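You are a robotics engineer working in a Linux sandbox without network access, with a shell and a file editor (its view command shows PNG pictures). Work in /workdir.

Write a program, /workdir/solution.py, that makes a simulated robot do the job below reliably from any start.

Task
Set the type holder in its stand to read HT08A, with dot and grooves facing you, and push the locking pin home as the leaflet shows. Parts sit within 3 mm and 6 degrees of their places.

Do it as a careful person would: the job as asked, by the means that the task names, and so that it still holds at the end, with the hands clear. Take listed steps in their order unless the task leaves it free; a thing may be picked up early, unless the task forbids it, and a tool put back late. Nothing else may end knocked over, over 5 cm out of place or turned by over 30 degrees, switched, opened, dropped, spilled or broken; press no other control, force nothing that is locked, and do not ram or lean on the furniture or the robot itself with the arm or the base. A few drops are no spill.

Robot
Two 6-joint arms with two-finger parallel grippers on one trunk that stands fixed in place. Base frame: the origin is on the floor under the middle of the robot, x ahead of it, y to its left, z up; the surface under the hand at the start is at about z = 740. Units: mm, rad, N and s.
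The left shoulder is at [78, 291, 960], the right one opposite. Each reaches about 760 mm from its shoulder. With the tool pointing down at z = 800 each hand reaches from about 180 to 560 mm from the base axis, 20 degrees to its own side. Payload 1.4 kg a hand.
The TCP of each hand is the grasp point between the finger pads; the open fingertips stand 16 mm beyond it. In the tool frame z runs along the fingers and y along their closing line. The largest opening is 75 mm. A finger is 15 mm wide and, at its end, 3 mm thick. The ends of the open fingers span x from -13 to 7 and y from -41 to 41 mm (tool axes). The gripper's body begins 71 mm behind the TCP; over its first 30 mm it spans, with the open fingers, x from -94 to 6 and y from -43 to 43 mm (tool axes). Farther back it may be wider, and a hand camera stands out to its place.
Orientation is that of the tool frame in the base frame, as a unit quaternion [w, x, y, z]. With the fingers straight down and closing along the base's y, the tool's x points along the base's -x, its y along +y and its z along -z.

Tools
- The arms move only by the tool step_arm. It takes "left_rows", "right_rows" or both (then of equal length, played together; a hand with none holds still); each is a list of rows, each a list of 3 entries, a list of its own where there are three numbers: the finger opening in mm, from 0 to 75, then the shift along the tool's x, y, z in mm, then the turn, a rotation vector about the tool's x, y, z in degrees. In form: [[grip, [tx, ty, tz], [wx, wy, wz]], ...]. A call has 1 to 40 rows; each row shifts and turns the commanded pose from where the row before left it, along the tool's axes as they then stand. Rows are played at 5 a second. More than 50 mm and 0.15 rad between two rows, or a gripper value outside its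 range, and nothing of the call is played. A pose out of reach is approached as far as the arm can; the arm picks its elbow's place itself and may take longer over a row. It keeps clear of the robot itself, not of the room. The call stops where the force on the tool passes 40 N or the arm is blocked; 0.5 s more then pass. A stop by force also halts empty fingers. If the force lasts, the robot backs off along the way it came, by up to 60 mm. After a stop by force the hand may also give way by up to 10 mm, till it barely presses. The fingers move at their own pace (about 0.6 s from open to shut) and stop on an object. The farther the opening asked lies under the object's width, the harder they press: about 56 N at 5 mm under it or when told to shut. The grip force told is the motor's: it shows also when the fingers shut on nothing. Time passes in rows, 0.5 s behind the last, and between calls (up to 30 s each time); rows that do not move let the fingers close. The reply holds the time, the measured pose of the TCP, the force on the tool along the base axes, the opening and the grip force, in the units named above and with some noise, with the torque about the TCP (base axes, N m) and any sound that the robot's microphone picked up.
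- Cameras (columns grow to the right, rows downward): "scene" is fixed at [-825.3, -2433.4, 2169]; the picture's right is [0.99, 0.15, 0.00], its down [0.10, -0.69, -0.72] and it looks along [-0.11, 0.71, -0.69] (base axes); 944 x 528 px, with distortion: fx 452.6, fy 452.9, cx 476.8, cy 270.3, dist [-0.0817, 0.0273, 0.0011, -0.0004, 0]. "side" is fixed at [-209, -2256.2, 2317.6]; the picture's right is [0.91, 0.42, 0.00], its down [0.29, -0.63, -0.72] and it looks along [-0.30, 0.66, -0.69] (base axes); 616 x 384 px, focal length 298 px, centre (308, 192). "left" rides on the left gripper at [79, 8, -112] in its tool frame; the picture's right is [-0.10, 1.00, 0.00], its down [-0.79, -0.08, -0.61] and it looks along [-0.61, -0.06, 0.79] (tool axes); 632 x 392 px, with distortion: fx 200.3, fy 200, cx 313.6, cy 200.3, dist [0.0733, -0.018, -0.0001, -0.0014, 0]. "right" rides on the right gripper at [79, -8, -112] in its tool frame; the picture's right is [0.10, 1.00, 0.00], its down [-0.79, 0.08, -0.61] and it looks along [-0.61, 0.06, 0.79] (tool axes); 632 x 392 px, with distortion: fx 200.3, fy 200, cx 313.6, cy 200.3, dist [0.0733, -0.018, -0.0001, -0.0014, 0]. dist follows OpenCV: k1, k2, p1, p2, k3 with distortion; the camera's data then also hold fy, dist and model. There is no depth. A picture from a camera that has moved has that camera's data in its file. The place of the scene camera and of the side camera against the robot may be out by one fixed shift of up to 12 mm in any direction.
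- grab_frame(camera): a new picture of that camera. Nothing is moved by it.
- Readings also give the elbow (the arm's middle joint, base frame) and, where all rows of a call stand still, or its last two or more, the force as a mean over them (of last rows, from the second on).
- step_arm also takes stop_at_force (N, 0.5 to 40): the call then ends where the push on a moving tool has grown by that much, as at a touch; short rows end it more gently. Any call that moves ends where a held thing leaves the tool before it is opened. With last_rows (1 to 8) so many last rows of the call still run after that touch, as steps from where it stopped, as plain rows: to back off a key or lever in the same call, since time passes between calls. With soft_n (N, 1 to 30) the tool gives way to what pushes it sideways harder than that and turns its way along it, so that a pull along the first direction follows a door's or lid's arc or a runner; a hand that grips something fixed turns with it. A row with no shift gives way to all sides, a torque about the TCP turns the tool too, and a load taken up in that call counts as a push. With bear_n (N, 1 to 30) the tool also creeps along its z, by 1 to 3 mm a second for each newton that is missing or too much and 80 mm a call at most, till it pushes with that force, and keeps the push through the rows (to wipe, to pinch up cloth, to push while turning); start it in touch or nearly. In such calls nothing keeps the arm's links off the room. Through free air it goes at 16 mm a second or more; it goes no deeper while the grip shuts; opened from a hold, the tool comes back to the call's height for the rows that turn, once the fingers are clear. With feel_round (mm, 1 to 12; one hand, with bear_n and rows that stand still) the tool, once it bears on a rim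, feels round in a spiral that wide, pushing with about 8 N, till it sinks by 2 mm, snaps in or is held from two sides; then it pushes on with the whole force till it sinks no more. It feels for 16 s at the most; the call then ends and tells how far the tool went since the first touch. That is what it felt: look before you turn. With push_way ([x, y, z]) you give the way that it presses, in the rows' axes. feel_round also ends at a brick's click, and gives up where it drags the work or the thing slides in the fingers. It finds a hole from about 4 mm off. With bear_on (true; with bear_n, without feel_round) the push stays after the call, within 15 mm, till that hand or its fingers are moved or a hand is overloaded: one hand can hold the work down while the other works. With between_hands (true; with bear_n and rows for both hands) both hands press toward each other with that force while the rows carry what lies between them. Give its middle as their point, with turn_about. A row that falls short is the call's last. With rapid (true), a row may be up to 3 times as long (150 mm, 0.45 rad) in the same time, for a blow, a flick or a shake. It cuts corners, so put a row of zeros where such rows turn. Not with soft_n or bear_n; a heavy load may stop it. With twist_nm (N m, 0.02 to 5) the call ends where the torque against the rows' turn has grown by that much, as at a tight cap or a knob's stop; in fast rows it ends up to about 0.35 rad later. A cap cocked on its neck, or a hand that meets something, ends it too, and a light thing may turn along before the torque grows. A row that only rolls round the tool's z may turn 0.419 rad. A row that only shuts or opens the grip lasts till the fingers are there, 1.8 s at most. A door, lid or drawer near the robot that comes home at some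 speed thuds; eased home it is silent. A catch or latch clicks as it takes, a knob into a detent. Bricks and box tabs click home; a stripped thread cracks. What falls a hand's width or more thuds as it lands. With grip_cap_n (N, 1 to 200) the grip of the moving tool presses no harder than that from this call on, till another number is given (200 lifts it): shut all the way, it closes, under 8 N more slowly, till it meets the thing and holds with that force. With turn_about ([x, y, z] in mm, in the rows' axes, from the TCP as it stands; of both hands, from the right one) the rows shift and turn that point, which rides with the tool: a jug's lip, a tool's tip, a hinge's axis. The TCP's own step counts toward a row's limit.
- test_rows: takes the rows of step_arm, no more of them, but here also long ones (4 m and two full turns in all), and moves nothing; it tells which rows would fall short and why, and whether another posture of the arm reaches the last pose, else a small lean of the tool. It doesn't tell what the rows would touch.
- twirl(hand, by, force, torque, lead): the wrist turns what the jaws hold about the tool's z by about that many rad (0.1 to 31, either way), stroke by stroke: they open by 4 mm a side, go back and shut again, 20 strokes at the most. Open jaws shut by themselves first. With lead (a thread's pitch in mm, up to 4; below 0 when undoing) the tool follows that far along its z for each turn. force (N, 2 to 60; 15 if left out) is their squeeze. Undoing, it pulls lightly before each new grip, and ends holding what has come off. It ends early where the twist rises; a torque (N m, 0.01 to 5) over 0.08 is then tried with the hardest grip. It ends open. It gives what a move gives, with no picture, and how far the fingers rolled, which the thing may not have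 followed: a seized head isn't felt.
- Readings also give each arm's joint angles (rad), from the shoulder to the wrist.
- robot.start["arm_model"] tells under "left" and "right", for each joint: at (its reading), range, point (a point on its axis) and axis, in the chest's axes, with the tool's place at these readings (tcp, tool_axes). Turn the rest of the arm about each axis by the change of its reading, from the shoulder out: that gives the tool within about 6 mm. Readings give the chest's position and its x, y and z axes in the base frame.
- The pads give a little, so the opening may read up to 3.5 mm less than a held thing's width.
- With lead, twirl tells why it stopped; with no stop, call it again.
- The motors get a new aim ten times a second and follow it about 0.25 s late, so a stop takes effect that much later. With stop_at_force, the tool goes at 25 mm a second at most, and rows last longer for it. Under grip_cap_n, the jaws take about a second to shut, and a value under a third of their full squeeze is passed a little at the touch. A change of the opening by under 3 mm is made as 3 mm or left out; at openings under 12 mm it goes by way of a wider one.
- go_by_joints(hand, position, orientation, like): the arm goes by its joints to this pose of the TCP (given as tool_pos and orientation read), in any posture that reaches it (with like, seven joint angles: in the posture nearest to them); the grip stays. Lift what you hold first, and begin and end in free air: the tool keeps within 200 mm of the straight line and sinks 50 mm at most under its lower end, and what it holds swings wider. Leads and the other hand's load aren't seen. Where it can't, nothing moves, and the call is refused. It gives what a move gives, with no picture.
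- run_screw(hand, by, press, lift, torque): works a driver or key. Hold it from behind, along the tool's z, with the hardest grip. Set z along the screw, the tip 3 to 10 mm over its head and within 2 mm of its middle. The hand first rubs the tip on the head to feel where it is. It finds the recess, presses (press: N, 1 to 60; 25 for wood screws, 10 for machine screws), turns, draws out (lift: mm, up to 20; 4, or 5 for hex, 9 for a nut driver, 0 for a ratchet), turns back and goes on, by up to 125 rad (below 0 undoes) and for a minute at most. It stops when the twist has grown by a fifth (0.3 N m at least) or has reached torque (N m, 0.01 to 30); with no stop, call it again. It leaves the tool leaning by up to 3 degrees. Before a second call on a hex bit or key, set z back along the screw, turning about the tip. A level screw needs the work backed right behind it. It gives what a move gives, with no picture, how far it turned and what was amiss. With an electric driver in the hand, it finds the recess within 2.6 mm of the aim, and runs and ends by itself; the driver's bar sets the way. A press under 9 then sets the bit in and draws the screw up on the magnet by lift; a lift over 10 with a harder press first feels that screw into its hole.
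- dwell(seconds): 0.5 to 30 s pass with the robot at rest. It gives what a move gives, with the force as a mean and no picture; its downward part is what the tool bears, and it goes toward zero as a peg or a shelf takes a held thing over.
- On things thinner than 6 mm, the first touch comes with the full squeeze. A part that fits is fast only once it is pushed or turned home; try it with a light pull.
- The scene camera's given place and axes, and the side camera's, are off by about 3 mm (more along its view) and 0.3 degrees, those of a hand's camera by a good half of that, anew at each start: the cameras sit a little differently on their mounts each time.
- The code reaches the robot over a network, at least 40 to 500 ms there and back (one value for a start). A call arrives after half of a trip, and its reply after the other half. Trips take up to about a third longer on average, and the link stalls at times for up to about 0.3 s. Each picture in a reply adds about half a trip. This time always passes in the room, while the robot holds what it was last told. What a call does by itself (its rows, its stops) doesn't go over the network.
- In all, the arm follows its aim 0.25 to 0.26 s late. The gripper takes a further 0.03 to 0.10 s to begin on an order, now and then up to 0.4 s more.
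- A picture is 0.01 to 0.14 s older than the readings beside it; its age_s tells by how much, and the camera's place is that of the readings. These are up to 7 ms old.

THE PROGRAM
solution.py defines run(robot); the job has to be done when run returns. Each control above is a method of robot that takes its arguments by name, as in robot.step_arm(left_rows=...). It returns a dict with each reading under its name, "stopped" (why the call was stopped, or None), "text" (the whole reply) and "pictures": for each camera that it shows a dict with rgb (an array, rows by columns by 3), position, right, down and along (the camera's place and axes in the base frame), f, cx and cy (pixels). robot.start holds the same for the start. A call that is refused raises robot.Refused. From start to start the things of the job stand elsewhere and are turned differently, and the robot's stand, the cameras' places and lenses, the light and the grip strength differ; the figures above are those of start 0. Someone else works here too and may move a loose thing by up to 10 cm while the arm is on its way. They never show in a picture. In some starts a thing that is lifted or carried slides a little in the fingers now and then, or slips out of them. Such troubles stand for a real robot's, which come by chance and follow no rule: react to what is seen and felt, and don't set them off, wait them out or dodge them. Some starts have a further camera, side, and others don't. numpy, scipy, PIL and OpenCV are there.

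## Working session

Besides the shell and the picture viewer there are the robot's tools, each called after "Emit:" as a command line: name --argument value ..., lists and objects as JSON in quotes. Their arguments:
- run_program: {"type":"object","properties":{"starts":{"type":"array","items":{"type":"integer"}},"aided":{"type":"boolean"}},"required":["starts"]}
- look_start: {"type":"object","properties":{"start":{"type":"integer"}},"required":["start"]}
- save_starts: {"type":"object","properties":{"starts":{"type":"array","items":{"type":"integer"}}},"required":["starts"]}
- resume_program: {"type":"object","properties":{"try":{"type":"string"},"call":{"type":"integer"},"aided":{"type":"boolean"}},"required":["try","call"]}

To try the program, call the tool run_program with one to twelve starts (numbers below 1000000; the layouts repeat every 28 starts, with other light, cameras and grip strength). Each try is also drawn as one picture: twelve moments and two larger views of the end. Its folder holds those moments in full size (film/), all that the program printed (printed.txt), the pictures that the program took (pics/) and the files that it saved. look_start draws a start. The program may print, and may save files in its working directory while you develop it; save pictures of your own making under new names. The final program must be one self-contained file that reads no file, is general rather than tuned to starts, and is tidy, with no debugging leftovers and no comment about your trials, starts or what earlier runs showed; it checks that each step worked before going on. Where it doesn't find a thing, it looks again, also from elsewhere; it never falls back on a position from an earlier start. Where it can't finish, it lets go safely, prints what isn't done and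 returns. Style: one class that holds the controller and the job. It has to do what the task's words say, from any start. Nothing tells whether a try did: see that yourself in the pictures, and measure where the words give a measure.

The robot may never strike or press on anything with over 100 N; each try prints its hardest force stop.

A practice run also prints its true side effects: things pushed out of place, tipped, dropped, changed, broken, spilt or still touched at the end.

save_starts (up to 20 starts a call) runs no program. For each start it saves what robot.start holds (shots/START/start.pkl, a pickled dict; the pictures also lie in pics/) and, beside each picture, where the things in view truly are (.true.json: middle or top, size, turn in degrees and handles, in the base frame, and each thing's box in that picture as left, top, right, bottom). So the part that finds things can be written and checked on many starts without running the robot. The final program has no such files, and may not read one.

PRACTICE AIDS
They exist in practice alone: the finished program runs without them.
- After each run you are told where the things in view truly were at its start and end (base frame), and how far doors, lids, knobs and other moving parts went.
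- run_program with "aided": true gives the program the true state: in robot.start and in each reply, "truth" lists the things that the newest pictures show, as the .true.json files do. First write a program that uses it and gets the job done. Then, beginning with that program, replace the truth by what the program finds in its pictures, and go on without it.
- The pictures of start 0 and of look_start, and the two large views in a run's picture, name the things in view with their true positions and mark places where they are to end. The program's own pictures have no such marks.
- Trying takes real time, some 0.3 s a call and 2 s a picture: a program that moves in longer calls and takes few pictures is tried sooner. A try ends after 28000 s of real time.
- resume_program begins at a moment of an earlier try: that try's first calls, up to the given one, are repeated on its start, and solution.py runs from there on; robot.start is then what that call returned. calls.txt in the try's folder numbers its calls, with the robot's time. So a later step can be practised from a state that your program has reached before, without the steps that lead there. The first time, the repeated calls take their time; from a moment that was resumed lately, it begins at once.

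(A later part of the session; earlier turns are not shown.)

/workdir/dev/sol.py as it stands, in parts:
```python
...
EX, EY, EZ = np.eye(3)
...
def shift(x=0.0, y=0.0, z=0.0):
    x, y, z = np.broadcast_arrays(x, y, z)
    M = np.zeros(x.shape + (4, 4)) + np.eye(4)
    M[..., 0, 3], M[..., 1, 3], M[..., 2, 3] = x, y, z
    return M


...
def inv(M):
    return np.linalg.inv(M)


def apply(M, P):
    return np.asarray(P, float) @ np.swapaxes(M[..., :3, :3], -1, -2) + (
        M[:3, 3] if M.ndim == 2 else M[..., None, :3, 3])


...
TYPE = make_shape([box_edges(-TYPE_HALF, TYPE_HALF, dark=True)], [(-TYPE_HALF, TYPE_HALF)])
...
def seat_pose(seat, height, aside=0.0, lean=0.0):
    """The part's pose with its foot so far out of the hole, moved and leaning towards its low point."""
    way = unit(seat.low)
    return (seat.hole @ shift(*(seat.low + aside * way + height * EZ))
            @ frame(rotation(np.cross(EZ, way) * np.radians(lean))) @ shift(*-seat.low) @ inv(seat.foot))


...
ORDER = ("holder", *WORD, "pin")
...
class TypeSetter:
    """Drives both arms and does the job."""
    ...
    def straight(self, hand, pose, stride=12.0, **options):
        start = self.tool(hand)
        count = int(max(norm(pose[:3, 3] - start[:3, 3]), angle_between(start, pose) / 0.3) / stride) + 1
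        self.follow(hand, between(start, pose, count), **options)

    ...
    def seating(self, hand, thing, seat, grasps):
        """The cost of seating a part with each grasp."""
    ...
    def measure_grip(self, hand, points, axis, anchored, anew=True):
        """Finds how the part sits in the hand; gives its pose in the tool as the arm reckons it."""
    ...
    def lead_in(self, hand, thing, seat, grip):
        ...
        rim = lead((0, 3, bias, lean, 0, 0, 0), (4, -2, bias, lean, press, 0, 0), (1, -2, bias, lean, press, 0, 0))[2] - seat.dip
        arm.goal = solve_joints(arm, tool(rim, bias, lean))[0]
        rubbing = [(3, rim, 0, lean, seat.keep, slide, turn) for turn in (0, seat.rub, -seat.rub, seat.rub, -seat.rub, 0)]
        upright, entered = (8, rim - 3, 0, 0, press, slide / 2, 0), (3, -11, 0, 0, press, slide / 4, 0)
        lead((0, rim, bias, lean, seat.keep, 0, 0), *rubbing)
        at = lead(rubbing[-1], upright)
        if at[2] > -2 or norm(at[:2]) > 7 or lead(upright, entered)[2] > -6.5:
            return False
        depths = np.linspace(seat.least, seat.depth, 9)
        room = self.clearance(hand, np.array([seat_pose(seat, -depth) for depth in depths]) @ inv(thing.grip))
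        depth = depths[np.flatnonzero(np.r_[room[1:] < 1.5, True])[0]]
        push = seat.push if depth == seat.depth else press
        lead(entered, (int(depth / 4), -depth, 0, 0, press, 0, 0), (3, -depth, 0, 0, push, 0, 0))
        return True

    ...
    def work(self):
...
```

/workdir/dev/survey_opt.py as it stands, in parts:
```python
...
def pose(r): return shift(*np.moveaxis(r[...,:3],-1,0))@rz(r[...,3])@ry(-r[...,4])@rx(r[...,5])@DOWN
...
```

View /workdir/pics/m.png

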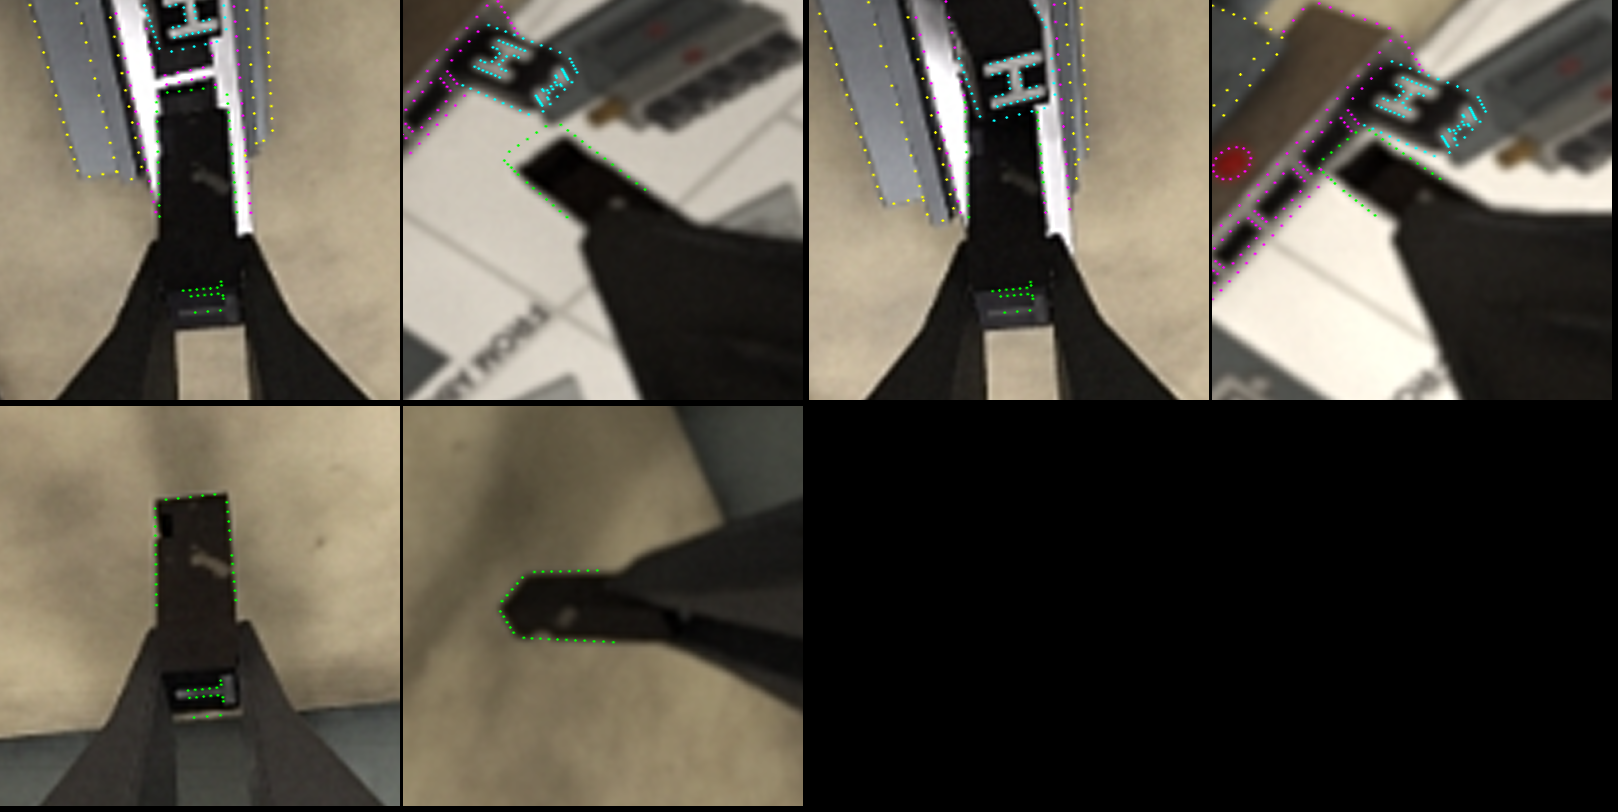

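```bash
cd /workdir; cat src/d_shape.py
```

```text
# ---------------------------------------------------------------- the parts' shapes
# Seen from the front, x runs to the right, y to the back and z up. An edge sample holds its
# point, its direction, the normals of its two faces and, if known, the way to its darker side.

TYPE_HALF = np.array([7.0, 7.0, 21.5])
HEAD_HALF = np.array([47.0, 13.5, 13.5])
SHANK_RADIUS, HOLDER_HEIGHT = 9.0, 67.0
SLOT_PITCH, SLOT_HALF, SLOT_DEPTH = 17.1, 7.3, 20.0
PIN_HOLE = np.array([47.0, -8.0, -10.7])
PIN_SHAFT, PIN_HEAD, PIN_HEAD_RADIUS = 90.0, 18.0, 7.0
PLATE, SEAT, RAILS = 7.6, 48.5, 53.0


def edge(a, b, first, second, dark=(0, 0, 0), gap=2.5):
    a, b = np.array(a, float), np.array(b, float)
    length = norm(b - a)
    count = max(1, round((length - 2) / gap))
    along = 1 + (np.arange(count) + 0.5) * (length - 2) / count
    return np.array([[a + unit(b - a) * t, unit(b - a), first, second, dark] for t in along])


def box_edges(low, high, skip=(), dark=False, gap=2.5):
    """The edges of a box but those of the faces (axis, 0 for low or 1 for high) in skip."""
    corners, edges = np.array([low, high], float), []
    for k in range(3):
        i, j = (k + 1) % 3, (k + 2) % 3
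        for a, b in ((0, 0), (0, 1), (1, 0), (1, 1)):
            if (i, a) not in skip and (j, b) not in skip:
                ends = corners.copy()
                ends[:, i], ends[:, j] = corners[a, i], corners[b, j]
                first, second = np.eye(3)[i] * (2 * a - 1), np.eye(3)[j] * (2 * b - 1)
                edges.append(edge(*ends, first, second, -dark * unit(first + second), gap))
    return np.vstack(edges)


def ring(centre, normal, radius, rim=False, dark=False):
    u = unit(np.cross(normal, [0.3, 0.5, 0.8]))
    angles = np.linspace(0, 2 * np.pi, int((3 + 3 * rim) * radius), endpoint=False)
    spokes = np.outer(np.cos(angles), u) + np.outer(np.sin(angles), np.cross(normal, u))
    return np.array([[centre + radius * d, np.cross(normal, d), normal, d if rim else normal,
                      -dark * unit(d + rim * normal)] for d in spokes])


def make_shape(edges, boxes, rods=(), hiding=None):
    """boxes enclose the thing; the first `hiding` of them also hide what is behind them.

    A rod has two ends, a radius, and 1 if it is darker than its surroundings or -1 if lighter."""
    lines = [edge(a, b, EZ, -EZ, gap=5) for a, b, radius, _ in rods if radius < 3]
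    return Record(edges=np.vstack(edges), sketch=np.vstack([np.vstack(edges)[::3], *lines]), rods=rods,
                  boxes=np.array(boxes, float), hiding=np.array(boxes[:hiding], float),
                  radius=norm(np.abs(boxes).max(axis=(0, 1))),
                  skin=np.vstack([box_skin(*box, 7.0) for box in boxes]))


def sighting(shape, pose, name=None):
    """A thing at a pose. It is sure once its name and the way it faces are known."""
    return Record(shape=shape, pose=pose, name=name, sure=False, inspected=False, lifted=False,
                  tally=0, evidence=0, agreement=0)


def block_shape(length, depth, height):
    box = (-length / 2, -depth / 2, 0), (length / 2, depth / 2, height)
    return make_shape([box_edges(*box, [(2, 0)], gap=4)], [box])


def holder_shape():
    head = (-HEAD_HALF - [0, 0, 13.5], HEAD_HALF - [0, 0, 13.5])
    edges = [box_edges(*head, gap=3.5), ring([0, -13.5, -11], -EY, 5), ring(PIN_HOLE, EX, 4)]
    for slot in range(-2, 3):
        for out in (EX, EY, -EX, -EY):
            middle, half = slot * SLOT_PITCH * EX + SLOT_HALF * out, SLOT_HALF * np.cross(EZ, out)
            edges.append(edge(middle - half, middle + half, EZ, EZ, -out, 3.5))
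    return make_shape(edges, [head, ((-9, -9, -HOLDER_HEIGHT), (9, 9, -27))],
                      [((0, 0, -62), (0, 0, -29), SHANK_RADIUS, 0)], hiding=1)


def stand_shape():
    plate, body = ((-61.5, -36.5, 0), (61.5, 36.5, PLATE)), ((-34, -21.5, PLATE), (34, 21.5, SEAT))
    rails = [((-34, y, SEAT), (34, y + 7.5, RAILS)) for y in (-21.5, 14)]
    edges = [box_edges(*plate, [(2, 0)], gap=5), box_edges(*body, [(2, 1)], gap=4),
             ring(SEAT * EZ, EZ, 9.55, dark=True), ring([0, -21.5, 35.3], -EY, 5)]
    edges += [box_edges(*rail, [(2, 0)], gap=5) for rail in rails]
    for side in (-1, 1):
        edges += [edge([34 * side, -14, SEAT], [34 * side, 14, SEAT], side * EX, EZ, gap=4),
                  ring([50 * side, 0, PLATE + 1], EZ, 5.5)]
    bolts = [((x - 6, -6, PLATE), (x + 6, 6, PLATE + 5)) for x in (-50, 50)]
    return make_shape(edges, [plate, body, *rails, *bolts], hiding=4)


def pin_shape():
    head = ((0, -7, -7), (PIN_HEAD, 7, 7))
    return make_shape([ring(0 * EX, -EX, 7, rim=True, dark=True), ring(PIN_HEAD * EX, EX, 7, rim=True, dark=True)],
                      [((0, -5, -5), (PIN_HEAD, 5, 5)), head, ((-PIN_SHAFT, -2.5, -2.5), (0, 2.5, 2.5))],
                      [((-84, 0, 0), (-1, 0, 0), 2.2, -1), ((0, 0, 0), (PIN_HEAD, 0, 0), 7.0, 1)], hiding=1)


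TYPE = make_shape([box_edges(-TYPE_HALF, TYPE_HALF, dark=True)], [(-TYPE_HALF, TYPE_HALF)])
HOLDER, STAND, PIN = holder_shape(), stand_shape(), pin_shape()
TYPE_BLOCK, HOLDER_BLOCK = block_shape(176, 84, 16), block_shape(68, 68, 38)


def behind(P, eye, boxes):
    """Which points a box hides from the eye."""
    way = eye - P
    way = np.where(np.abs(way) < 1e-6, 1e-6, way)
    a, b = (boxes[:, None, 0] + 0.3 - P) / way, (boxes[:, None, 1] - 0.3 - P) / way
    enter, leave = np.minimum(a, b).max(axis=2), np.maximum(a, b).min(axis=2)
    return np.any((leave > np.maximum(enter, 0)) & (enter < 1), axis=0)


def in_sight(view, P, others):
    seen = lookup(view.clear, project(view, P)) > 0
    for other in others:
        back = inv(other.pose)
        seen &= ~behind(apply(back, P), apply(back, view.pose[:3, 3]), other.shape.hiding)
    return seen


def facing(edges, eye):
    """Which edge samples show to the eye(s); those of a dark thing only on its outline."""
    toward = unit(eye[..., None, :] - edges[:, 0])
    first, second = np.sum(toward * edges[:, 2], axis=-1), np.sum(toward * edges[:, 3], axis=-1)
    outline_only = edges[:, 4].any(axis=1) & np.any(edges[:, 2] != edges[:, 3], axis=1)
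    return np.where(outline_only, first * second < 0, np.maximum(first, second) > 0.12)


def outline(shape, pose, view, others=()):
    """Points, directions and darker sides of the edges that a view shows, in the base frame."""
    eye = apply(inv(pose), view.pose[:3, 3])
    edges = [shape.edges[facing(shape.edges, eye)]]
    for a, b, radius, dark in shape.rods:
        axis = edge(a, b, EZ, EZ, gap=3.0 if dark < 1 else 1.3)
        across = eye - a - axis[0, 1] * ((eye - a) @ axis[0, 1])
        near = min(radius / norm(across), 1)
        for side in (-1, 1):
            out = near * unit(across) + side * np.sqrt(1 - near ** 2) * np.cross(axis[0, 1], unit(across))
            edges.append(axis + np.outer((radius, 0, 0, 0, -dark), out))
    edges = np.vstack(edges)
    edges = edges[~behind(edges[:, 0], eye, shape.hiding)]
    P = apply(pose, edges[:, 0])
    seen = in_sight(view, P, others)
    return P[seen], edges[seen, 1] @ pose[:3, :3].T, edges[seen, 4] @ pose[:3, :3].T


def silhouette(view, things, grow=0):
    mask = np.zeros_like(view.clear)
    for thing in things:
        for box in thing.shape.boxes:
            fill_hull(mask, project(view, apply(thing.pose, box_skin(*box, 30.0))))
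    return dilate(mask, 2 * grow + 1)


# ---------------------------------------------------------------- fitting shapes to pictures

DARK_SIDE = np.array([(0.6, 0.6, 0.6), (0.6, 0.6, -1.2)])  # a dark thing has less light or, if it shines, less yellow


def add_edges(view):
    """The picture's grain, and its edge directions as doubled angles, sharp and blurred."""
    view.smooth = blur(view.rgb, 0.6)
    view.grain = 3 + 3 * np.median(norm(view.smooth[:170:2, 2::2] - view.smooth[:170:2, 1:-1:2]))
    dv, du = np.gradient(view.smooth, axis=(0, 1))
    uu, vv, uv = (np.sum(a * b, axis=2) for a, b in ((du, du), (dv, dv), (du, dv)))
    power = uu + vv
    field = np.dstack([vv - uu, -2 * uv]) / (np.maximum(power, 2 * blur(power, 1.5)) + view.grain ** 2)[..., None]
    field = (field * view.clear[..., None]).astype(np.float32)
    view.fields = [field, blur(field, 1.5)]


def fit_for(shape, views):
    """The views to fit a shape in. For the pin they show blue over red: brass dark, steel light and no shadows."""
    if shape is not PIN:
        return views
    for view in views:
        if not hasattr(view, "tinted"):
            smooth = blur(view.rgb, 0.7) + 5
            view.tinted = Record(lens=view.lens, clear=view.clear,
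                                 rgb=np.dstack([150 * np.minimum(smooth[..., 2] / smooth[..., 0], 1.3)] * 3))
            add_edges(view.tinted)
        view.tinted.pose = view.pose
    return [view.tinted for view in views]


def doubled(along):
    along = unit(along)
    return np.stack([along[..., 0] ** 2 - along[..., 1] ** 2, 2 * along[..., 0] * along[..., 1]], axis=-1)


def outlines(things, view, others=()):
    parts = [outline(detailed(t), t.pose, view, [o for o in (*things, *others) if o is not t]) for t in things]
    return [np.vstack(column) for column in zip(*parts)]


def best_offset(things, views, offsets, others=()):
    """The offset that lays the things' edges best on those of the pictures."""
    total = np.zeros(len(offsets))
    for view in views:
        P, directions, _ = outlines(things, view, others)
        if len(P):
            along = doubled(project(view, P + 0.5 * directions) - project(view, P))
            total += np.sum(sample(view.fields[0], project(view, P + offsets[:, None])) * along, axis=(1, 2))
    return offsets[np.argmax(total * (1 - 0.15 * (norm(offsets) / norm(offsets).max()) ** 2))]


def across_view(view, point, reach, step=0.7):
    """Offsets of a point at right angles to the line of sight."""
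    sight = unit(point - view.pose[:3, 3])
    u = unit(np.cross(sight, view.pose[:3, 0]))
    steps = np.arange(-round(reach / step), round(reach / step) + 1) * step
    return lattice(steps, steps) @ np.array([u, np.cross(sight, u)])


def find_edges(view, P, directions, darker, reach):
    """For each sample: the picture's normal, the way along it to the edge, the edge's weight."""
    uv = project(view, P)
    along = unit(project(view, P + 0.5 * directions) - uv)
    normal = along[:, ::-1] * [-1, 1]
    steps = np.arange(-reach - 1, reach + 1.01, 0.5)
    across = uv[:, None] + normal[:, None] * steps[:, None]
    profile = sum(sample(view.smooth, across + k * along[:, None], cv2.INTER_CUBIC) for k in (-0.7, 0.7)) / 2
    slope = profile[:, 2:] - profile[:, :-2]
    sense = np.sign(np.sum((project(view, P + darker) - uv) * normal, axis=1))[:, None]
    darkening = np.max(-sense[..., None] * slope @ DARK_SIDE.T, axis=2, initial=0)
    strength = np.where(darker.any(axis=1)[:, None], darkening, norm(slope))
    inner, steps = strength[:, 1:-1], steps[2:-2]
    peaks = (inner >= strength[:, :-2]) & (inner > strength[:, 2:])
    merit = peaks * inner / (inner + 2 * view.grain) * np.exp(-(steps / reach) ** 2)
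    best, rows = merit.argmax(axis=1), np.arange(len(P))
    peak = strength[rows, best + 1]
    offset = steps[best] + np.clip(0.5 * peak_offset(strength[rows, best], peak, strength[rows, best + 2]), -0.3, 0.3)
    return normal, offset, (merit.max(axis=1) > 0) * peak ** 2 / (peak ** 2 + view.grain ** 2)


def spread(move, degrees, axes=np.eye(4)):
    """The information matrix of a pose known within so many mm and degrees along some axes."""
    R = np.kron(np.eye(2), axes[:3, :3])
    return R @ np.diag(1 / np.r_[np.ones(3) * move, np.ones(3) * np.radians(degrees)] ** 2) @ R.T


LOOSE, RESTING = spread(10, 12), spread((10, 10, 0.5), (0.3, 0.3, 12))


def fit(things, views, prior=LOOSE, start=(0, 0, 0), reaches=(4, 3, 2, 2, 1.5, 1.5), others=(), wobble=0.5):
    """The twist that lays things, moved as one, on the pictures' edges; the share and number of edge samples.

    wobble is the expected shift (pixels) of each picture as a whole."""
    x, agreement = np.r_[start, 0.0, 0.0, 0.0], 0.0
    for reach in reaches:
        H, g = prior, -prior @ x
        moved = twisted(things[0].pose, x)
        placed = [sighting(detailed(t), moved @ inv(things[0].pose) @ t.pose) for t in things]
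        agreeing, total = 0.0, 10.0
        for view in views:
            P, directions, darker = outlines(placed, view, others)
            if len(P) < 6:
                continue
            normal, offset, weight = find_edges(view, P, directions, darker, reach)
            agreeing, total = agreeing + np.sum(weight * np.exp(-offset ** 2)), total + len(P)
            uv = project(view, P)
            slope = np.stack([np.sum((project(view, P + 0.5 * d) - uv) * normal, axis=1) * 2 for d in np.eye(3)], 1)
            J = np.c_[slope, np.cross(P - moved[:3, 3], slope), normal]
            weight = weight / (1 + (offset / (0.3 * reach)) ** 2) / 0.6 ** 2
            A, b = J.T @ (weight[:, None] * J), J.T @ (weight * offset)
            own = A[:6, 6:] @ np.linalg.inv(A[6:, 6:] + np.eye(2) / wobble ** 2)
            H, g = H + A[:6, :6] - own @ A[6:, :6], g + b[:6] - own @ b[6:]
        x, agreement = x + np.linalg.solve(H, g), agreeing / total
    return x, agreement, total


def refit(thing, views, prior=LOOSE, offsets=None, others=(), **options):
    views = fit_for(thing.shape, views)
    start = (0, 0, 0) if offsets is None else best_offset([thing], views, offsets, others)
    x, thing.agreement, thing.samples = fit([thing], views, prior, start, others=others, **options)
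    thing.pose = twisted(thing.pose, x)
    return thing


def anchor(view, things, others=()):
    """Corrects a view's place by things whose places are known; gives whether they showed well enough."""
    start = best_offset(things, [view], across_view(view, things[0].pose[:3, 3], 8), others)
    x, view.agreement, samples = fit(things, [view], spread(2, 0.4), start, (2, 2, 1.5, 1.5), others, wobble=0.01)
    if view.agreement < 0.25 or samples < 70:
        return False
    view.pose = things[0].pose @ inv(twisted(things[0].pose, x)) @ view.pose
    return True
```

```bash
cd /workdir; for s in 7 8; do ./L $s | grep -B3 -A0 "lead False" | cut -c1-210; done; for s in 6 7 8 14; do ./L $s | grep -B1 "lead True" | grep -v '^--' | cut -c1-170 ; done
```

```text
[121 t252]   place m10 [-0.9 -1.9 -0.4 0.0 0.1 -0.2] a0.87 n156 [-1.6 -2.4 -0.3 0.0 0.1 -0.4]
[135 t282]   grip w26.9 a0.61 anch 0.59/100 0.55/19 0.50/59 slip [3.4 -0.5 7.3 0.1 -0.8 0.2] corr [-3.6 -1.1 0.9 -0.2 -0.3 -0.2]
[143 t300]   grip w26.9 a0.61 anch 0.56/85 0.54/17 0.50/55 slip [-0.4 -0.7 -0.2 0.3 0.1 0.1] corr [-1.6 0.5 1.1 -0.4 -0.3 -0.1]
[154 t323]   lead False [-2.1 0.9 -3.4]-3 [4.2 0.5 -0.6]-2 [12.2 -1.4 0.3]1
--
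[422 t837]   place m60 [0.7 1.2 0.0 0.3 -0.1 0.1] a0.76 n90 [0.0 -0.1 -0.1 0.1 0.1 -0.4]
[436 t861]   grip w13.1 a0.75 anch 0.70/104 0.49/68 slip [-0.4 0.0 -1.9 0.4 0.3 0.5] corr [1.8 -2.3 1.3 -0.6 -0.0 -0.1]
[439 t864]   grip w13.1 a0.65 anch 0.73/75 0.49/68 slip [-0.1 -0.1 0.0 0.2 0.3 0.2] corr [0.4 -1.9 0.7 -0.0 -0.4 -0.2]
[448 t882]   lead False [-3.2 1.9 -2.4]1 [6.8 -7.0 -0.1]0 [11.3 -5.8 -0.1]4
[324 t624]   place m27 [0.5 0.3 0.2 0.0 -0.1 -0.1] a0.55 n62 [0.3 0.4 0.0 0.0 0.0 0.7]
[338 t650]   grip w13.0 a0.68 anch 0.52/49 0.61/62 slip [-1.8 0.5 1.2 0.1 0.6 -0.1] corr [0.8 1.1 1.2 0.2 0.0 -0.7]
[341 t653]   grip w13.0 a0.71 anch 0.49/32 0.59/62 slip [-0.1 -0.0 0.3 -0.0 -0.6 0.0] corr [0.7 0.9 0.4 0.3 0.0 -0.3]
[349 t668]   lead False [1.1 -5.3 -1.8]6 [6.3 6.5 0.6]1 [8.9 5.1 0.7]2
--
[381 t725]   place m29 [0.1 0.5 0.5 -0.2 -0.3 -0.1] a0.57 n90 [0.4 -0.4 -0.2 -0.3 0.1 0.0]
[395 t746]   grip w13.0 a0.67 anch 0.49/173 0.50/115 slip [-1.5 0.6 0.9 -0.1 0.7 0.4] corr [0.8 0.6 -2.1 0.3 -0.0 0.3]
[400 t750]   grip w13.0 a0.58 anch 0.49/113 0.49/95 slip [0.8 0.0 -0.7 -0.1 0.6 -0.1] corr [0.5 0.3 -1.7 0.2 -0.1 0.3]
[405 t763]   lead False [-1.9 2.2 -2.3]4 [4.8 -6.0 -0.3]6 [11.0 -4.5 0.6]6
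--
[407 t768] plan A left c6.5 oinf [ 1.9  -0.5  17.68] x[-0.8 -0.  -0.7] z[ 0.7 -0.  -0.8] low [7.0 -7.0 0.0]
[411 t772]   grip w13.0 a0.65 anch 0.50/140 0.49/88 slip [-0.5 -0.1 0.6 0.2 -1.1 -0.1] corr [0.7 1.3 -2.8 0.5 0.4 0.3]
[414 t775]   grip w13.0 a0.61 anch 0.51/111 0.48/90 slip [0.3 0.1 -0.6 -0.1 0.6 -0.2] corr [0.7 0.5 -1.6 0.2 0.1 0.4]
[423 t792]   lead False [-3.7 1.3 -1.4]5 [3.4 -4.6 0.2]-0 [8.8 -7.7 0.5]5
[80 t194]   grip w27.0 a0.43 anch 0.62/109 0.45/80 slip [0.3 -0.0 -0.8 0.4 0.6 -0.3] corr [-1.5 1.0 -3.3 0.9 -0.1 0.2]
[91 t222]   lead True [-2.8 5.2 0.8]4 [-1.5 -1.3 -0.6]-4 [0.7 -1.7 -4.6]-4 [-0.9 -1.2 -13.3]-4 [-0.5 0.5 -37.2]13
[148 t346]   grip w13.2 a0.51 anch 0.63/195 0.44/85 slip [0.2 -0.1 -0.4 0.3 0.0 0.1] corr [-0.1 -1.2 1.0 -0.0 1.0 0.3]
[159 t372]   lead True [-3.5 2.5 -1.1]10 [1.7 -1.9 -2.9]-2 [2.1 -2.2 -5.4]-1 [0.9 -1.4 -12.6]-1 [0.9 -0.8 -18.5]5
[189 t430]   grip w13.2 a0.59 anch 0.44/107 0.60/70 slip [-0.3 -0.1 0.6 0.1 0.7 -0.1] corr [0.8 1.4 -2.0 0.2 -0.7 -0.0]
[200 t456]   lead True [-3.5 -2.2 -1.5]4 [0.7 3.3 -2.7]-1 [0.7 2.3 -7.2]-2 [0.1 2.6 -10.4]1 [-0.3 1.9 -17.1]0
[329 t766]   grip w13.2 a0.52 anch 0.58/121 0.50/104 slip [0.5 -0.2 -0.7 0.1 0.6 0.0] corr [-1.0 -0.3 -0.8 0.3 -0.2 0.0]
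[340 t791]   lead True [-4.3 5.6 -0.4]5 [0.5 -0.8 -2.3]-1 [1.7 -2.9 -6.9]-0 [0.2 -1.7 -11.3]4 [-0.2 -0.7 -18.2]10
[369 t850]   grip w13.0 a0.56 anch 0.57/115 0.40/98 slip [0.5 -0.1 -0.7 0.3 0.3 -0.1] corr [-1.7 0.0 -0.9 0.4 0.0 0.3]
[380 t875]   lead True [-4.5 4.0 -0.6]1 [2.1 -0.9 -0.3]-0 [3.1 -2.7 -3.6]-0 [1.0 -1.4 -9.9]6 [0.1 -1.8 -13.2]19
[432 t998]   grip w13.2 a0.49 anch 0.55/127 0.46/119 slip [0.6 -0.1 -0.6 0.2 0.7 -0.1] corr [-0.6 -0.2 0.5 0.4 -0.2 0.4]
[443 t1025]   lead True [-3.8 0.4 -2.2]3 [1.4 -1.7 -2.9]1 [2.8 -2.6 -8.1]1 [0.8 -2.0 -13.0]1 [0.6 -1.5 -19.9]11
[172 t359]   grip w26.9 a0.60 anch 0.56/62 0.51/13 0.49/55 slip [1.3 0.4 -0.0 -0.1 -0.5 0.4] corr [-2.2 -0.1 0.0 -0.3 -0.1 -0.3]
[185 t387]   lead True [1.9 1.7 -1.4]-1 [3.4 -2.3 -1.4]-3 [3.1 -1.2 -2.9]-1 [1.9 -1.6 -13.4]-4 [2.8 -1.3 -39.9]5
[271 t544]   grip w13.3 a0.56 anch 0.63/7 0.57/103 slip [-0.2 0.1 0.1 0.1 -0.9 -0.2] corr [1.0 -3.4 0.7 0.4 0.5 0.2]
[282 t565]   lead True [-2.1 -4.6 -2.0]3 [3.9 0.2 -1.5]2 [5.2 -2.3 -8.3]-1 [2.8 -1.2 -12.6]1 [3.0 -1.9 -12.3]-4
[315 t621]   grip w13.3 a0.71 anch 0.66/74 0.59/5 slip [0.4 -0.0 0.2 0.1 0.7 -0.2] corr [2.6 0.7 -2.0 0.2 -0.4 -0.2]
[325 t646]   lead True [-2.4 3.5 -1.2]3 [0.9 -0.9 -1.4]-2 [2.4 -0.8 -5.8]-2 [0.8 -0.5 -10.7]1 [0.1 0.2 -17.3]-2
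[359 t711]   grip w13.1 a0.64 anch 0.75/56 0.59/52 slip [0.3 -0.0 -0.7 -0.2 0.2 -0.1] corr [-0.4 -1.8 0.8 -0.1 -0.0 0.1]
[370 t733]   lead True [-4.0 0.8 -3.1]4 [-0.1 -0.9 -3.1]-1 [1.9 -1.7 -8.9]-1 [0.3 -0.9 -15.6]-0 [1.7 -0.9 -18.5]4
[399 t792]   grip w13.1 a0.68 anch 0.72/67 0.55/55 slip [-0.2 0.0 1.1 -0.2 0.8 0.3] corr [-0.3 -1.4 0.8 -0.2 -0.1 -0.1]
[410 t813]   lead True [-2.1 1.0 -5.1]2 [0.8 -0.7 -6.0]-1 [1.6 -1.8 -12.0]-1 [0.3 -0.4 -13.6]-0 [0.7 -0.2 -12.8]0
[457 t894]   grip w13.1 a0.63 anch 0.71/76 0.46/66 slip [-0.2 -0.0 -0.0 -0.2 0.3 0.2] corr [0.0 -1.8 1.1 0.0 -0.4 -0.2]
[468 t916]   lead True [-2.8 1.5 -1.6]4 [1.9 -1.8 -1.4]1 [2.7 -1.5 -7.8]1 [2.6 -1.6 -12.9]3 [1.9 -1.0 -12.7]-1
[104 t206]   grip w26.9 a0.66 anch 0.57/87 0.55/23 slip [0.2 -0.1 -0.6 0.1 0.1 0.0] corr [0.3 -0.2 0.4 -0.1 -0.1 0.2]
[112 t224]   lead True [-0.7 0.5 -3.7]-2 [-0.4 -0.3 -5.7]-4 [0.0 -1.9 -8.9]-4 [-0.7 -1.1 -14.5]-3 [1.4 -1.8 -37.5]7
[138 t269]   grip w13.2 a0.29 anch 0.63/112 0.69/99 slip [0.1 0.0 -0.5 -0.0 0.0 0.0] corr [0.3 -0.2 -0.4 -0.1 0.1 0.1]
[148 t289]   lead True [-3.0 0.8 -2.4]1 [-0.1 -2.1 -1.6]-0 [1.4 -2.5 -6.6]-1 [-0.7 -2.1 -10.8]3 [0.1 -2.0 -17.5]11
[176 t338]   grip w13.2 a0.63 anch 0.65/110 0.66/98 slip [0.6 0.1 -0.8 0.1 -0.1 -0.1] corr [0.3 0.4 -0.3 0.4 0.1 0.1]
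[187 t359]   lead True [-5.2 2.2 -2.2]6 [1.3 -1.2 -2.1]0 [3.4 -1.3 -6.5]-0 [1.2 -1.3 -11.8]6 [0.5 -0.7 -20.0]9
[219 t415]   grip w13.0 a0.55 anch 0.62/94 0.58/102 slip [-0.1 0.1 -0.0 0.0 0.6 0.3] corr [0.7 -1.9 -0.0 -0.3 -0.0 0.1]
[230 t436]   lead True [-5.2 2.1 -2.0]4 [2.2 -1.6 -0.8]0 [3.7 -1.8 -6.1]-1 [1.7 -2.0 -12.2]1 [2.0 -0.5 -9.1]-2
[358 t682]   grip w13.0 a0.72 anch 0.47/24 0.59/62 slip [0.5 0.1 -1.6 -0.1 0.6 0.2] corr [0.8 0.9 -0.1 0.4 -0.4 0.1]
[369 t702]   lead True [-0.6 0.2 -3.0]1 [1.8 -1.1 -3.4]-2 [2.4 -0.5 -9.0]1 [1.3 -0.9 -13.0]-0 [0.4 0.3 -12.2]-1
[432 t804]   grip w13.0 a0.60 anch 0.50/110 0.48/89 slip [0.1 0.1 -0.2 -0.1 0.8 -0.2] corr [1.5 0.8 -1.8 0.2 0.2 0.1]
[443 t825]   lead True [-2.2 2.7 -1.6]2 [1.2 -1.2 -1.9]-1 [2.0 -1.3 -6.2]-0 [-0.2 -0.8 -11.6]1 [1.2 -1.0 -15.6]1
[83 t163]   grip w27.0 a0.54 anch 0.64/94 0.48/48 slip [-0.2 -0.2 0.3 -0.3 -0.3 0.1] corr [2.0 -1.8 -3.1 -0.1 -0.9 -0.1]
[94 t184]   lead True [-0.2 1.5 -3.7]-2 [-0.0 -1.0 -3.8]-5 [1.2 -2.3 -8.5]-5 [-0.4 -1.3 -15.5]-5 [0.2 -1.1 -38.1]10
[124 t233]   grip w13.2 a0.64 anch 0.74/91 0.55/87 slip [0.4 0.0 -0.6 0.3 0.3 -0.1] corr [0.8 -0.8 -0.4 0.3 -0.3 -0.3]
[135 t253]   lead True [-4.3 0.6 -1.4]7 [0.2 -1.7 -3.0]-0 [2.5 -3.6 -6.9]-2 [0.4 -2.3 -11.1]8 [-0.7 -1.6 -19.7]8
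[267 t487]   grip w13.0 a0.54 anch 0.70/81 0.54/56 slip [-0.2 -0.0 -0.2 0.1 -0.0 -0.2] corr [1.7 -0.2 -0.0 -0.6 -0.1 -0.1]
[278 t506]   lead True [-2.7 -5.5 -2.8]5 [1.2 1.5 -2.6]-2 [0.6 0.7 -9.3]-1 [-0.1 0.1 -12.2]2 [0.9 -0.5 -12.6]4
[345 t633]   grip w13.0 a0.51 anch 0.64/112 0.55/104 slip [-0.2 -0.1 0.7 0.1 0.4 -0.1] corr [0.7 -0.5 -0.8 0.0 -0.5 -0.4]
[351 t648]   lead True [-3.4 0.4 -3.6]-0 [0.8 -1.5 -5.0]-0 [2.6 -2.1 -7.2]-2 [0.7 -1.8 -11.6]1 [0.7 -1.7 -18.9]1
[381 t694]   grip w13.0 a0.71 anch 0.58/123 0.52/103 slip [-0.1 0.0 0.5 -0.2 0.8 -0.2] corr [0.9 -0.5 -1.4 0.2 -0.4 -0.4]
[392 t714]   lead True [-5.3 1.3 -2.5]9 [0.2 -1.6 -3.0]-1 [1.5 -2.3 -7.7]-1 [-0.7 -1.7 -11.4]3 [-0.6 -1.3 -18.7]4
[479 t882]   grip w13.2 a0.57 anch 0.44/83 0.56/17 slip [0.2 0.1 -0.2 -0.2 0.1 0.0] corr [2.9 -1.5 -2.8 -0.4 -0.7 -0.4]
[490 t902]   lead True [-2.5 0.6 -0.7]6 [0.3 -1.6 -1.7]1 [2.6 -0.4 -5.7]-3 [1.0 -0.2 -10.4]5 [0.4 0.3 -14.8]-1
```

```bash
cd /workdir; cat > dev/todo.py <<'E'
import inspect as I, textwrap, copy, exp, sol
src=textwrap.dedent(I.getsource(TypeSetter.lead_in)).replace("    depths = np.linspace","    return True\n    depths = np.linspace")
ns=dict(vars(sol)); exec(src,ns); short=ns['lead_in']
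rng=np.random.default_rng(int(os.getcwd().split('start')[-1]))
orig=X.lead_in; seen=set(); exp.KEEP=True
def bench(s,hand,T,seat,grip):
    if T.shape is TYPE and T.name not in seen:
        seen.add(T.name)
        for k in range(15):
            c=copy.copy(seat); c.keep=rng.choice([0,1.5,3]); c.lean=rng.choice([14,21]); c.bias=rng.choice([4.2,5.8]); c.slide=rng.choice([3.5,5.]); c.dip=1.0
            if not s.seating(hand,T,c,inv(T.grip)[None])[0]<np.inf: c.lean=14
            e=rng.uniform(-1,1,3)*[2,2,1.5]; c.hole=seat.hole@shift(*e)
            s.straight(hand,seat_pose(c,6,-c.bias/2,c.lean)@inv(grip),6)
            X.stages=[]; X.seat=c; ok=short(s,hand,T,c,grip); X.seat=None
            s.say('  BENCH',int(ok),c.keep,c.lean,c.bias,c.slide,*(e*np.sign(seat.low+[0,0,1])).round(1),' '.join(X.stages))
            if ok: s.straight(hand,seat_pose(c,8,0,0)@inv(grip),4)
            s.straight(hand,seat_pose(seat,10,0,seat.lean)@inv(grip),6)
            if k%3==2:
                s.straight(hand,seat_pose(seat,6,-2,seat.lean)@inv(grip),6); exp.KEEP=False
                grip=s.measure_grip(hand,[seat.hole[:3,3]+2*EZ,apply(T.pose@seat.foot,-EZ)],EZ,True,False); exp.KEEP=True
    return orig(s,hand,T,seat,grip)
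X.lead_in=bench
import sol; sol.ORDER=sol.ORDER[:-1]
j.work()
E
cat dev/leads.py | head -30
```

```text
import re,glob,sys,numpy as np
np.set_printoptions(precision=1,suppress=True,linewidth=160)
num=lambda s:[float(x) for x in re.findall(r'-?\d+\.?\d*',s)]
for pat in sys.argv[1:]:
    R=[]
    for f in sorted(glob.glob(f'/workdir/runs/{pat}_*/log.txt')):
        for l in open(f):
            if ' plan ' in l and 'low' in l: low=np.array(num(l.split('low')[1])); name=l.split()[3]; hand=l.split()[4]
            if ' slip ' in l: g=num(l.split('slip')[1])
            if ' lead ' in l and 'None' not in l:
                v=num(l.split('lead')[1]); w=low[:2]/np.linalg.norm(low[:2]); n=np.array([-w[1],w[0]])
                R.append([name=='holder','True' in l,np.dot(v[:2],w),np.dot(v[:2],n),v[2],v[3],np.dot(v[4:6],w),np.dot(v[4:6],n),v[6],g[8]])
    R=np.array(R)
    for h in (0,1):
        for ok in (0,1):
            m=(R[:,0]==h)&(R[:,1]==ok)
            if m.any(): print(pat,'holder' if h else 'type  ','ok  ' if ok else 'fail',m.sum(),R[m,2:].mean(0),R[m,2:].std(0))
```

Emit:
run_program --starts '[1,2,5,9]'

```text
start 1: the program ran to its end; ended at 2575 s after 1302 calls; force stops 0; side effects: none; picture: runs/062_start1/film.png
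truly, at the start (base frame, mm): type holder middle [499.0, -6.0, 781.0], turned -123.0 degrees; figure eight type middle [428.0, -54.0, 761.0], turned -32.0 degrees; letter a type middle [475.0, 285.0, 761.0], turned -26.0 degrees; letter h type middle [523.0, 308.0, 761.0], turned 107.0 degrees; figure zero type middle [302.0, -23.0, 761.0], turned 29.0 degrees; letter t type middle [363.0, -197.0, 761.0], turned -42.0 degrees; locking pin middle [446.0, -173.0, 745.0], turned 122.0 degrees; letter v type middle [317.0, 169.0, 767.0], turned -90.0 degrees; letter m type middle [363.0, 123.0, 767.0], turned -90.0 degrees; letter x type middle [317.0, 77.0, 767.0], turned -90.0 degrees; type block middle [340.0, 100.0, 748.0], turned -90.0 degrees; pin rest middle [350.0, -95.0, 752.0], turned -90.0 degrees; medium collet middle [315.0, -265.0, 760.0], turned -90.0 degrees; chuck body middle [405.0, -268.0, 779.0], turned -90.0 degrees; chuck body middle [475.0, -268.0, 779.0], turned -90.0 degrees; small collet middle [315.0, -330.0, 760.0], turned -90.0 degrees
truly, at the end (base frame, mm): type holder middle [470.0, 51.0, 784.0], turned -90.0 degrees; figure eight type middle [469.0, 33.0, 818.0], turned -91.0 degrees; letter a type middle [469.0, 17.0, 818.0], turned -90.0 degrees; letter h type middle [470.0, 85.0, 818.0], turned -90.0 degrees; figure zero type middle [469.0, 51.0, 818.0], turned -91.0 degrees; letter t type middle [470.0, 68.0, 818.0], turned -91.0 degrees; locking pin middle [446.0, -173.0, 745.0], turned 122.0 degrees; large collet middle [315.0, -395.0, 760.0], turned -90.0 degrees; small collet middle [315.0, -330.0, 760.0], turned -90.0 degrees; medium collet middle [315.0, -265.0, 760.0], turned -90.0 degrees; knurled nut middle [320.0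, -475.0, 752.0], turned -90.0 degrees; chuck body middle [405.0, -268.0, 779.0], turned -90.0 degrees; chuck body middle [475.0, -268.0, 779.0], turned -90.0 degrees; chuck block middle [475.0, -268.0, 755.0], turned -90.0 degrees; letter m type middle [363.0, 123.0, 767.0], turned -90.0 degrees; chuck body middle [545.0, -268.0, 779.0], turned -90.0 degrees

start 2: the program ran to its end; ended at 2349 s after 1342 calls; force stops 0; side effects: none; picture: runs/062_start2/film.png
truly, at the start (base frame, mm): type holder middle [479.0, 191.0, 773.0], turned 12.0 degrees; figure eight type middle [427.0, 322.0, 761.0], turned 86.0 degrees; letter a type middle [579.0, 93.0, 761.0], turned -157.0 degrees; letter h type middle [412.0, -34.0, 761.0], turned -109.0 degrees; figure zero type middle [345.0, 25.0, 761.0], turned -19.0 degrees; letter t type middle [476.0, 355.0, 761.0], turned -162.0 degrees; locking pin middle [542.0, -121.0, 745.0], turned 169.0 degrees; knurled nut middle [320.0, -425.0, 752.0], turned -90.0 degrees; large collet middle [315.0, -345.0, 760.0], turned -90.0 degrees; letter v type middle [317.0, 219.0, 767.0], turned -90.0 degrees; letter m type middle [363.0, 173.0, 767.0], turned -90.0 degrees; letter x type middle [317.0, 127.0, 767.0], turned -90.0 degrees; small collet middle [315.0, -280.0, 760.0], turned -90.0 degrees; type block middle [340.0, 150.0, 748.0], turned -90.0 degrees; holder block middle [500.0, 250.0, 759.0], turned -90.0 degrees; medium collet middle [315.0, -215.0, 760.0], turned -90.0 degrees
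truly, at the end (base frame, mm): type holder middle [470.0, 100.0, 784.0], turned -90.0 degrees; figure eight type middle [470.0, 83.0, 818.0], turned -92.0 degrees; letter a type middle [470.0, 65.0, 818.0], turned -90.0 degrees; letter h type middle [470.0, 134.0, 818.0], turned -90.0 degrees; figure zero type middle [470.0, 100.0, 818.0], turned -90.0 degrees; letter t type middle [469.0, 117.0, 818.0], turned -90.0 degrees; locking pin middle [542.0, -121.0, 745.0], turned 169.0 degrees; large collet middle [315.0, -345.0, 760.0], turned -90.0 degrees; knurled nut middle [320.0, -425.0, 752.0], turned -90.0 degrees; small collet middle [315.0, -280.0, 760.0], turned -90.0 degrees; letter v type middle [317.0, 219.0, 767.0], turned -90.0 degrees; medium collet middle [315.0, -215.0, 760.0], turned -90.0 degrees; chuck body middle [405.0, -218.0, 779.0], turned -90.0 degrees; letter m type middle [363.0, 173.0, 767.0], turned -90.0 degrees; chuck body middle [475.0, -218.0, 779.0], turned -90.0 degrees; letter x type middle [317.0, 127.0, 767.0], turned -90.0 degrees

start 5: the program ran to its end; ended at 3013 s after 1400 calls; force stops 0; side effects: none; picture: runs/062_start5/film.png
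truly, at the start (base frame, mm): type holder middle [496.0, 148.0, 781.0], turned 147.0 degrees; figure eight type middle [266.0, -8.0, 761.0], turned 128.0 degrees; letter a type middle [433.0, 235.0, 761.0], turned 125.0 degrees; letter h type middle [502.0, -73.0, 761.0], turned -180.0 degrees; figure zero type middle [332.0, -164.0, 761.0], turned 109.0 degrees; letter t type middle [464.0, -3.0, 761.0], turned 90.0 degrees; locking pin middle [416.0, -113.0, 745.0], turned 46.0 degrees; medium collet middle [315.0, -215.0, 760.0], turned -90.0 degrees; chuck body middle [405.0, -218.0, 779.0], turned -90.0 degrees; pin rest middle [350.0, -45.0, 752.0], turned -90.0 degrees; letter v type middle [317.0, 219.0, 767.0], turned -90.0 degrees; letter x type middle [317.0, 127.0, 767.0], turned -90.0 degrees; small collet middle [315.0, -280.0, 760.0], turned -90.0 degrees; letter m type middle [363.0, 173.0, 767.0], turned -90.0 degrees; chuck body middle [475.0, -218.0, 779.0], turned -90.0 degrees; type block middle [340.0, 150.0, 748.0], turned -90.0 degrees
truly, at the end (base frame, mm): type holder middle [470.0, 100.0, 784.0], turned -91.0 degrees; figure eight type middle [470.0, 83.0, 818.0], turned -91.0 degrees; letter a type middle [469.0, 66.0, 818.0], turned -91.0 degrees; letter h type middle [470.0, 133.0, 818.0], turned -90.0 degrees; figure zero type middle [470.0, 100.0, 818.0], turned -91.0 degrees; letter t type middle [470.0, 116.0, 818.0], turned -90.0 degrees; locking pin middle [416.0, -113.0, 745.0], turned 46.0 degrees; large collet middle [315.0, -345.0, 760.0], turned -90.0 degrees; knurled nut middle [320.0, -425.0, 752.0], turned -90.0 degrees; small collet middle [315.0, -280.0, 760.0], turned -90.0 degrees; chuck body middle [405.0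, -218.0, 779.0], turned -90.0 degrees; medium collet middle [315.0, -215.0, 760.0], turned -90.0 degrees; letter m type middle [363.0, 173.0, 767.0], turned -90.0 degrees; chuck body middle [475.0, -218.0, 779.0], turned -90.0 degrees; type block middle [340.0, 150.0, 748.0], turned -90.0 degrees; letter x type middle [317.0, 127.0, 767.0], turned -90.0 degrees

start 9: the program ran to its end; ended at 2962 s after 1519 calls; force stops 0; side effects: none; picture: runs/062_start9/film.png
truly, at the start (base frame, mm): type holder middle [585.0, 56.0, 773.0], turned 51.0 degrees; figure eight type middle [327.0, -11.0, 761.0], turned -52.0 degrees; letter a type middle [470.0, 218.0, 761.0], turned -74.0 degrees; letter h type middle [415.0, -121.0, 761.0], turned -100.0 degrees; figure zero type middle [437.0, 321.0, 761.0], turned -59.0 degrees; letter t type middle [631.0, 192.0, 761.0], turned 34.0 degrees; locking pin middle [366.0, 203.0, 757.0], turned -165.0 degrees; letter x type middle [323.0, 92.0, 767.0], turned -73.0 degrees; letter v type middle [296.0, 180.0, 767.0], turned -73.0 degrees; pin rest middle [400.0, -45.0, 752.0], turned -90.0 degrees; type block middle [338.0, 121.0, 748.0], turned -73.0 degrees; letter m type middle [353.0, 150.0, 767.0], turned -73.0 degrees; medium collet middle [365.0, -215.0, 760.0], turned -90.0 degrees; chuck body middle [455.0, -218.0, 779.0], turned -90.0 degrees; small collet middle [365.0, -280.0, 760.0], turned -90.0 degrees; holder block middle [550.0, 250.0, 759.0], turned -90.0 degrees
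truly, at the end (base frame, mm): type holder middle [520.0, 100.0, 784.0], turned -90.0 degrees; figure eight type middle [519.0, 83.0, 818.0], turned -91.0 degrees; letter a type middle [519.0, 66.0, 818.0], turned -91.0 degrees; letter h type middle [520.0, 134.0, 818.0], turned -91.0 degrees; figure zero type middle [520.0, 100.0, 818.0], turned -91.0 degrees; letter t type middle [520.0, 117.0, 818.0], turned -91.0 degrees; locking pin middle [366.0, 203.0, 757.0], turned -165.0 degrees; large collet middle [365.0, -345.0, 760.0], turned -90.0 degrees; knurled nut middle [370.0, -425.0, 752.0], turned -90.0 degrees; small collet middle [365.0, -280.0, 760.0], turned -90.0 degrees; medium collet middle [365.0, -215.0, 760.0], turned -90.0 degrees; letter m type middle [353.0, 150.0, 767.0], turned -73.0 degrees; chuck body middle [455.0, -218.0, 779.0], turned -90.0 degrees; type block middle [338.0, 121.0, 748.0], turned -73.0 degrees; letter x type middle [323.0, 92.0, 767.0], turned -73.0 degrees; chuck body middle [525.0, -218.0, 779.0], turned -90.0 degrees
```

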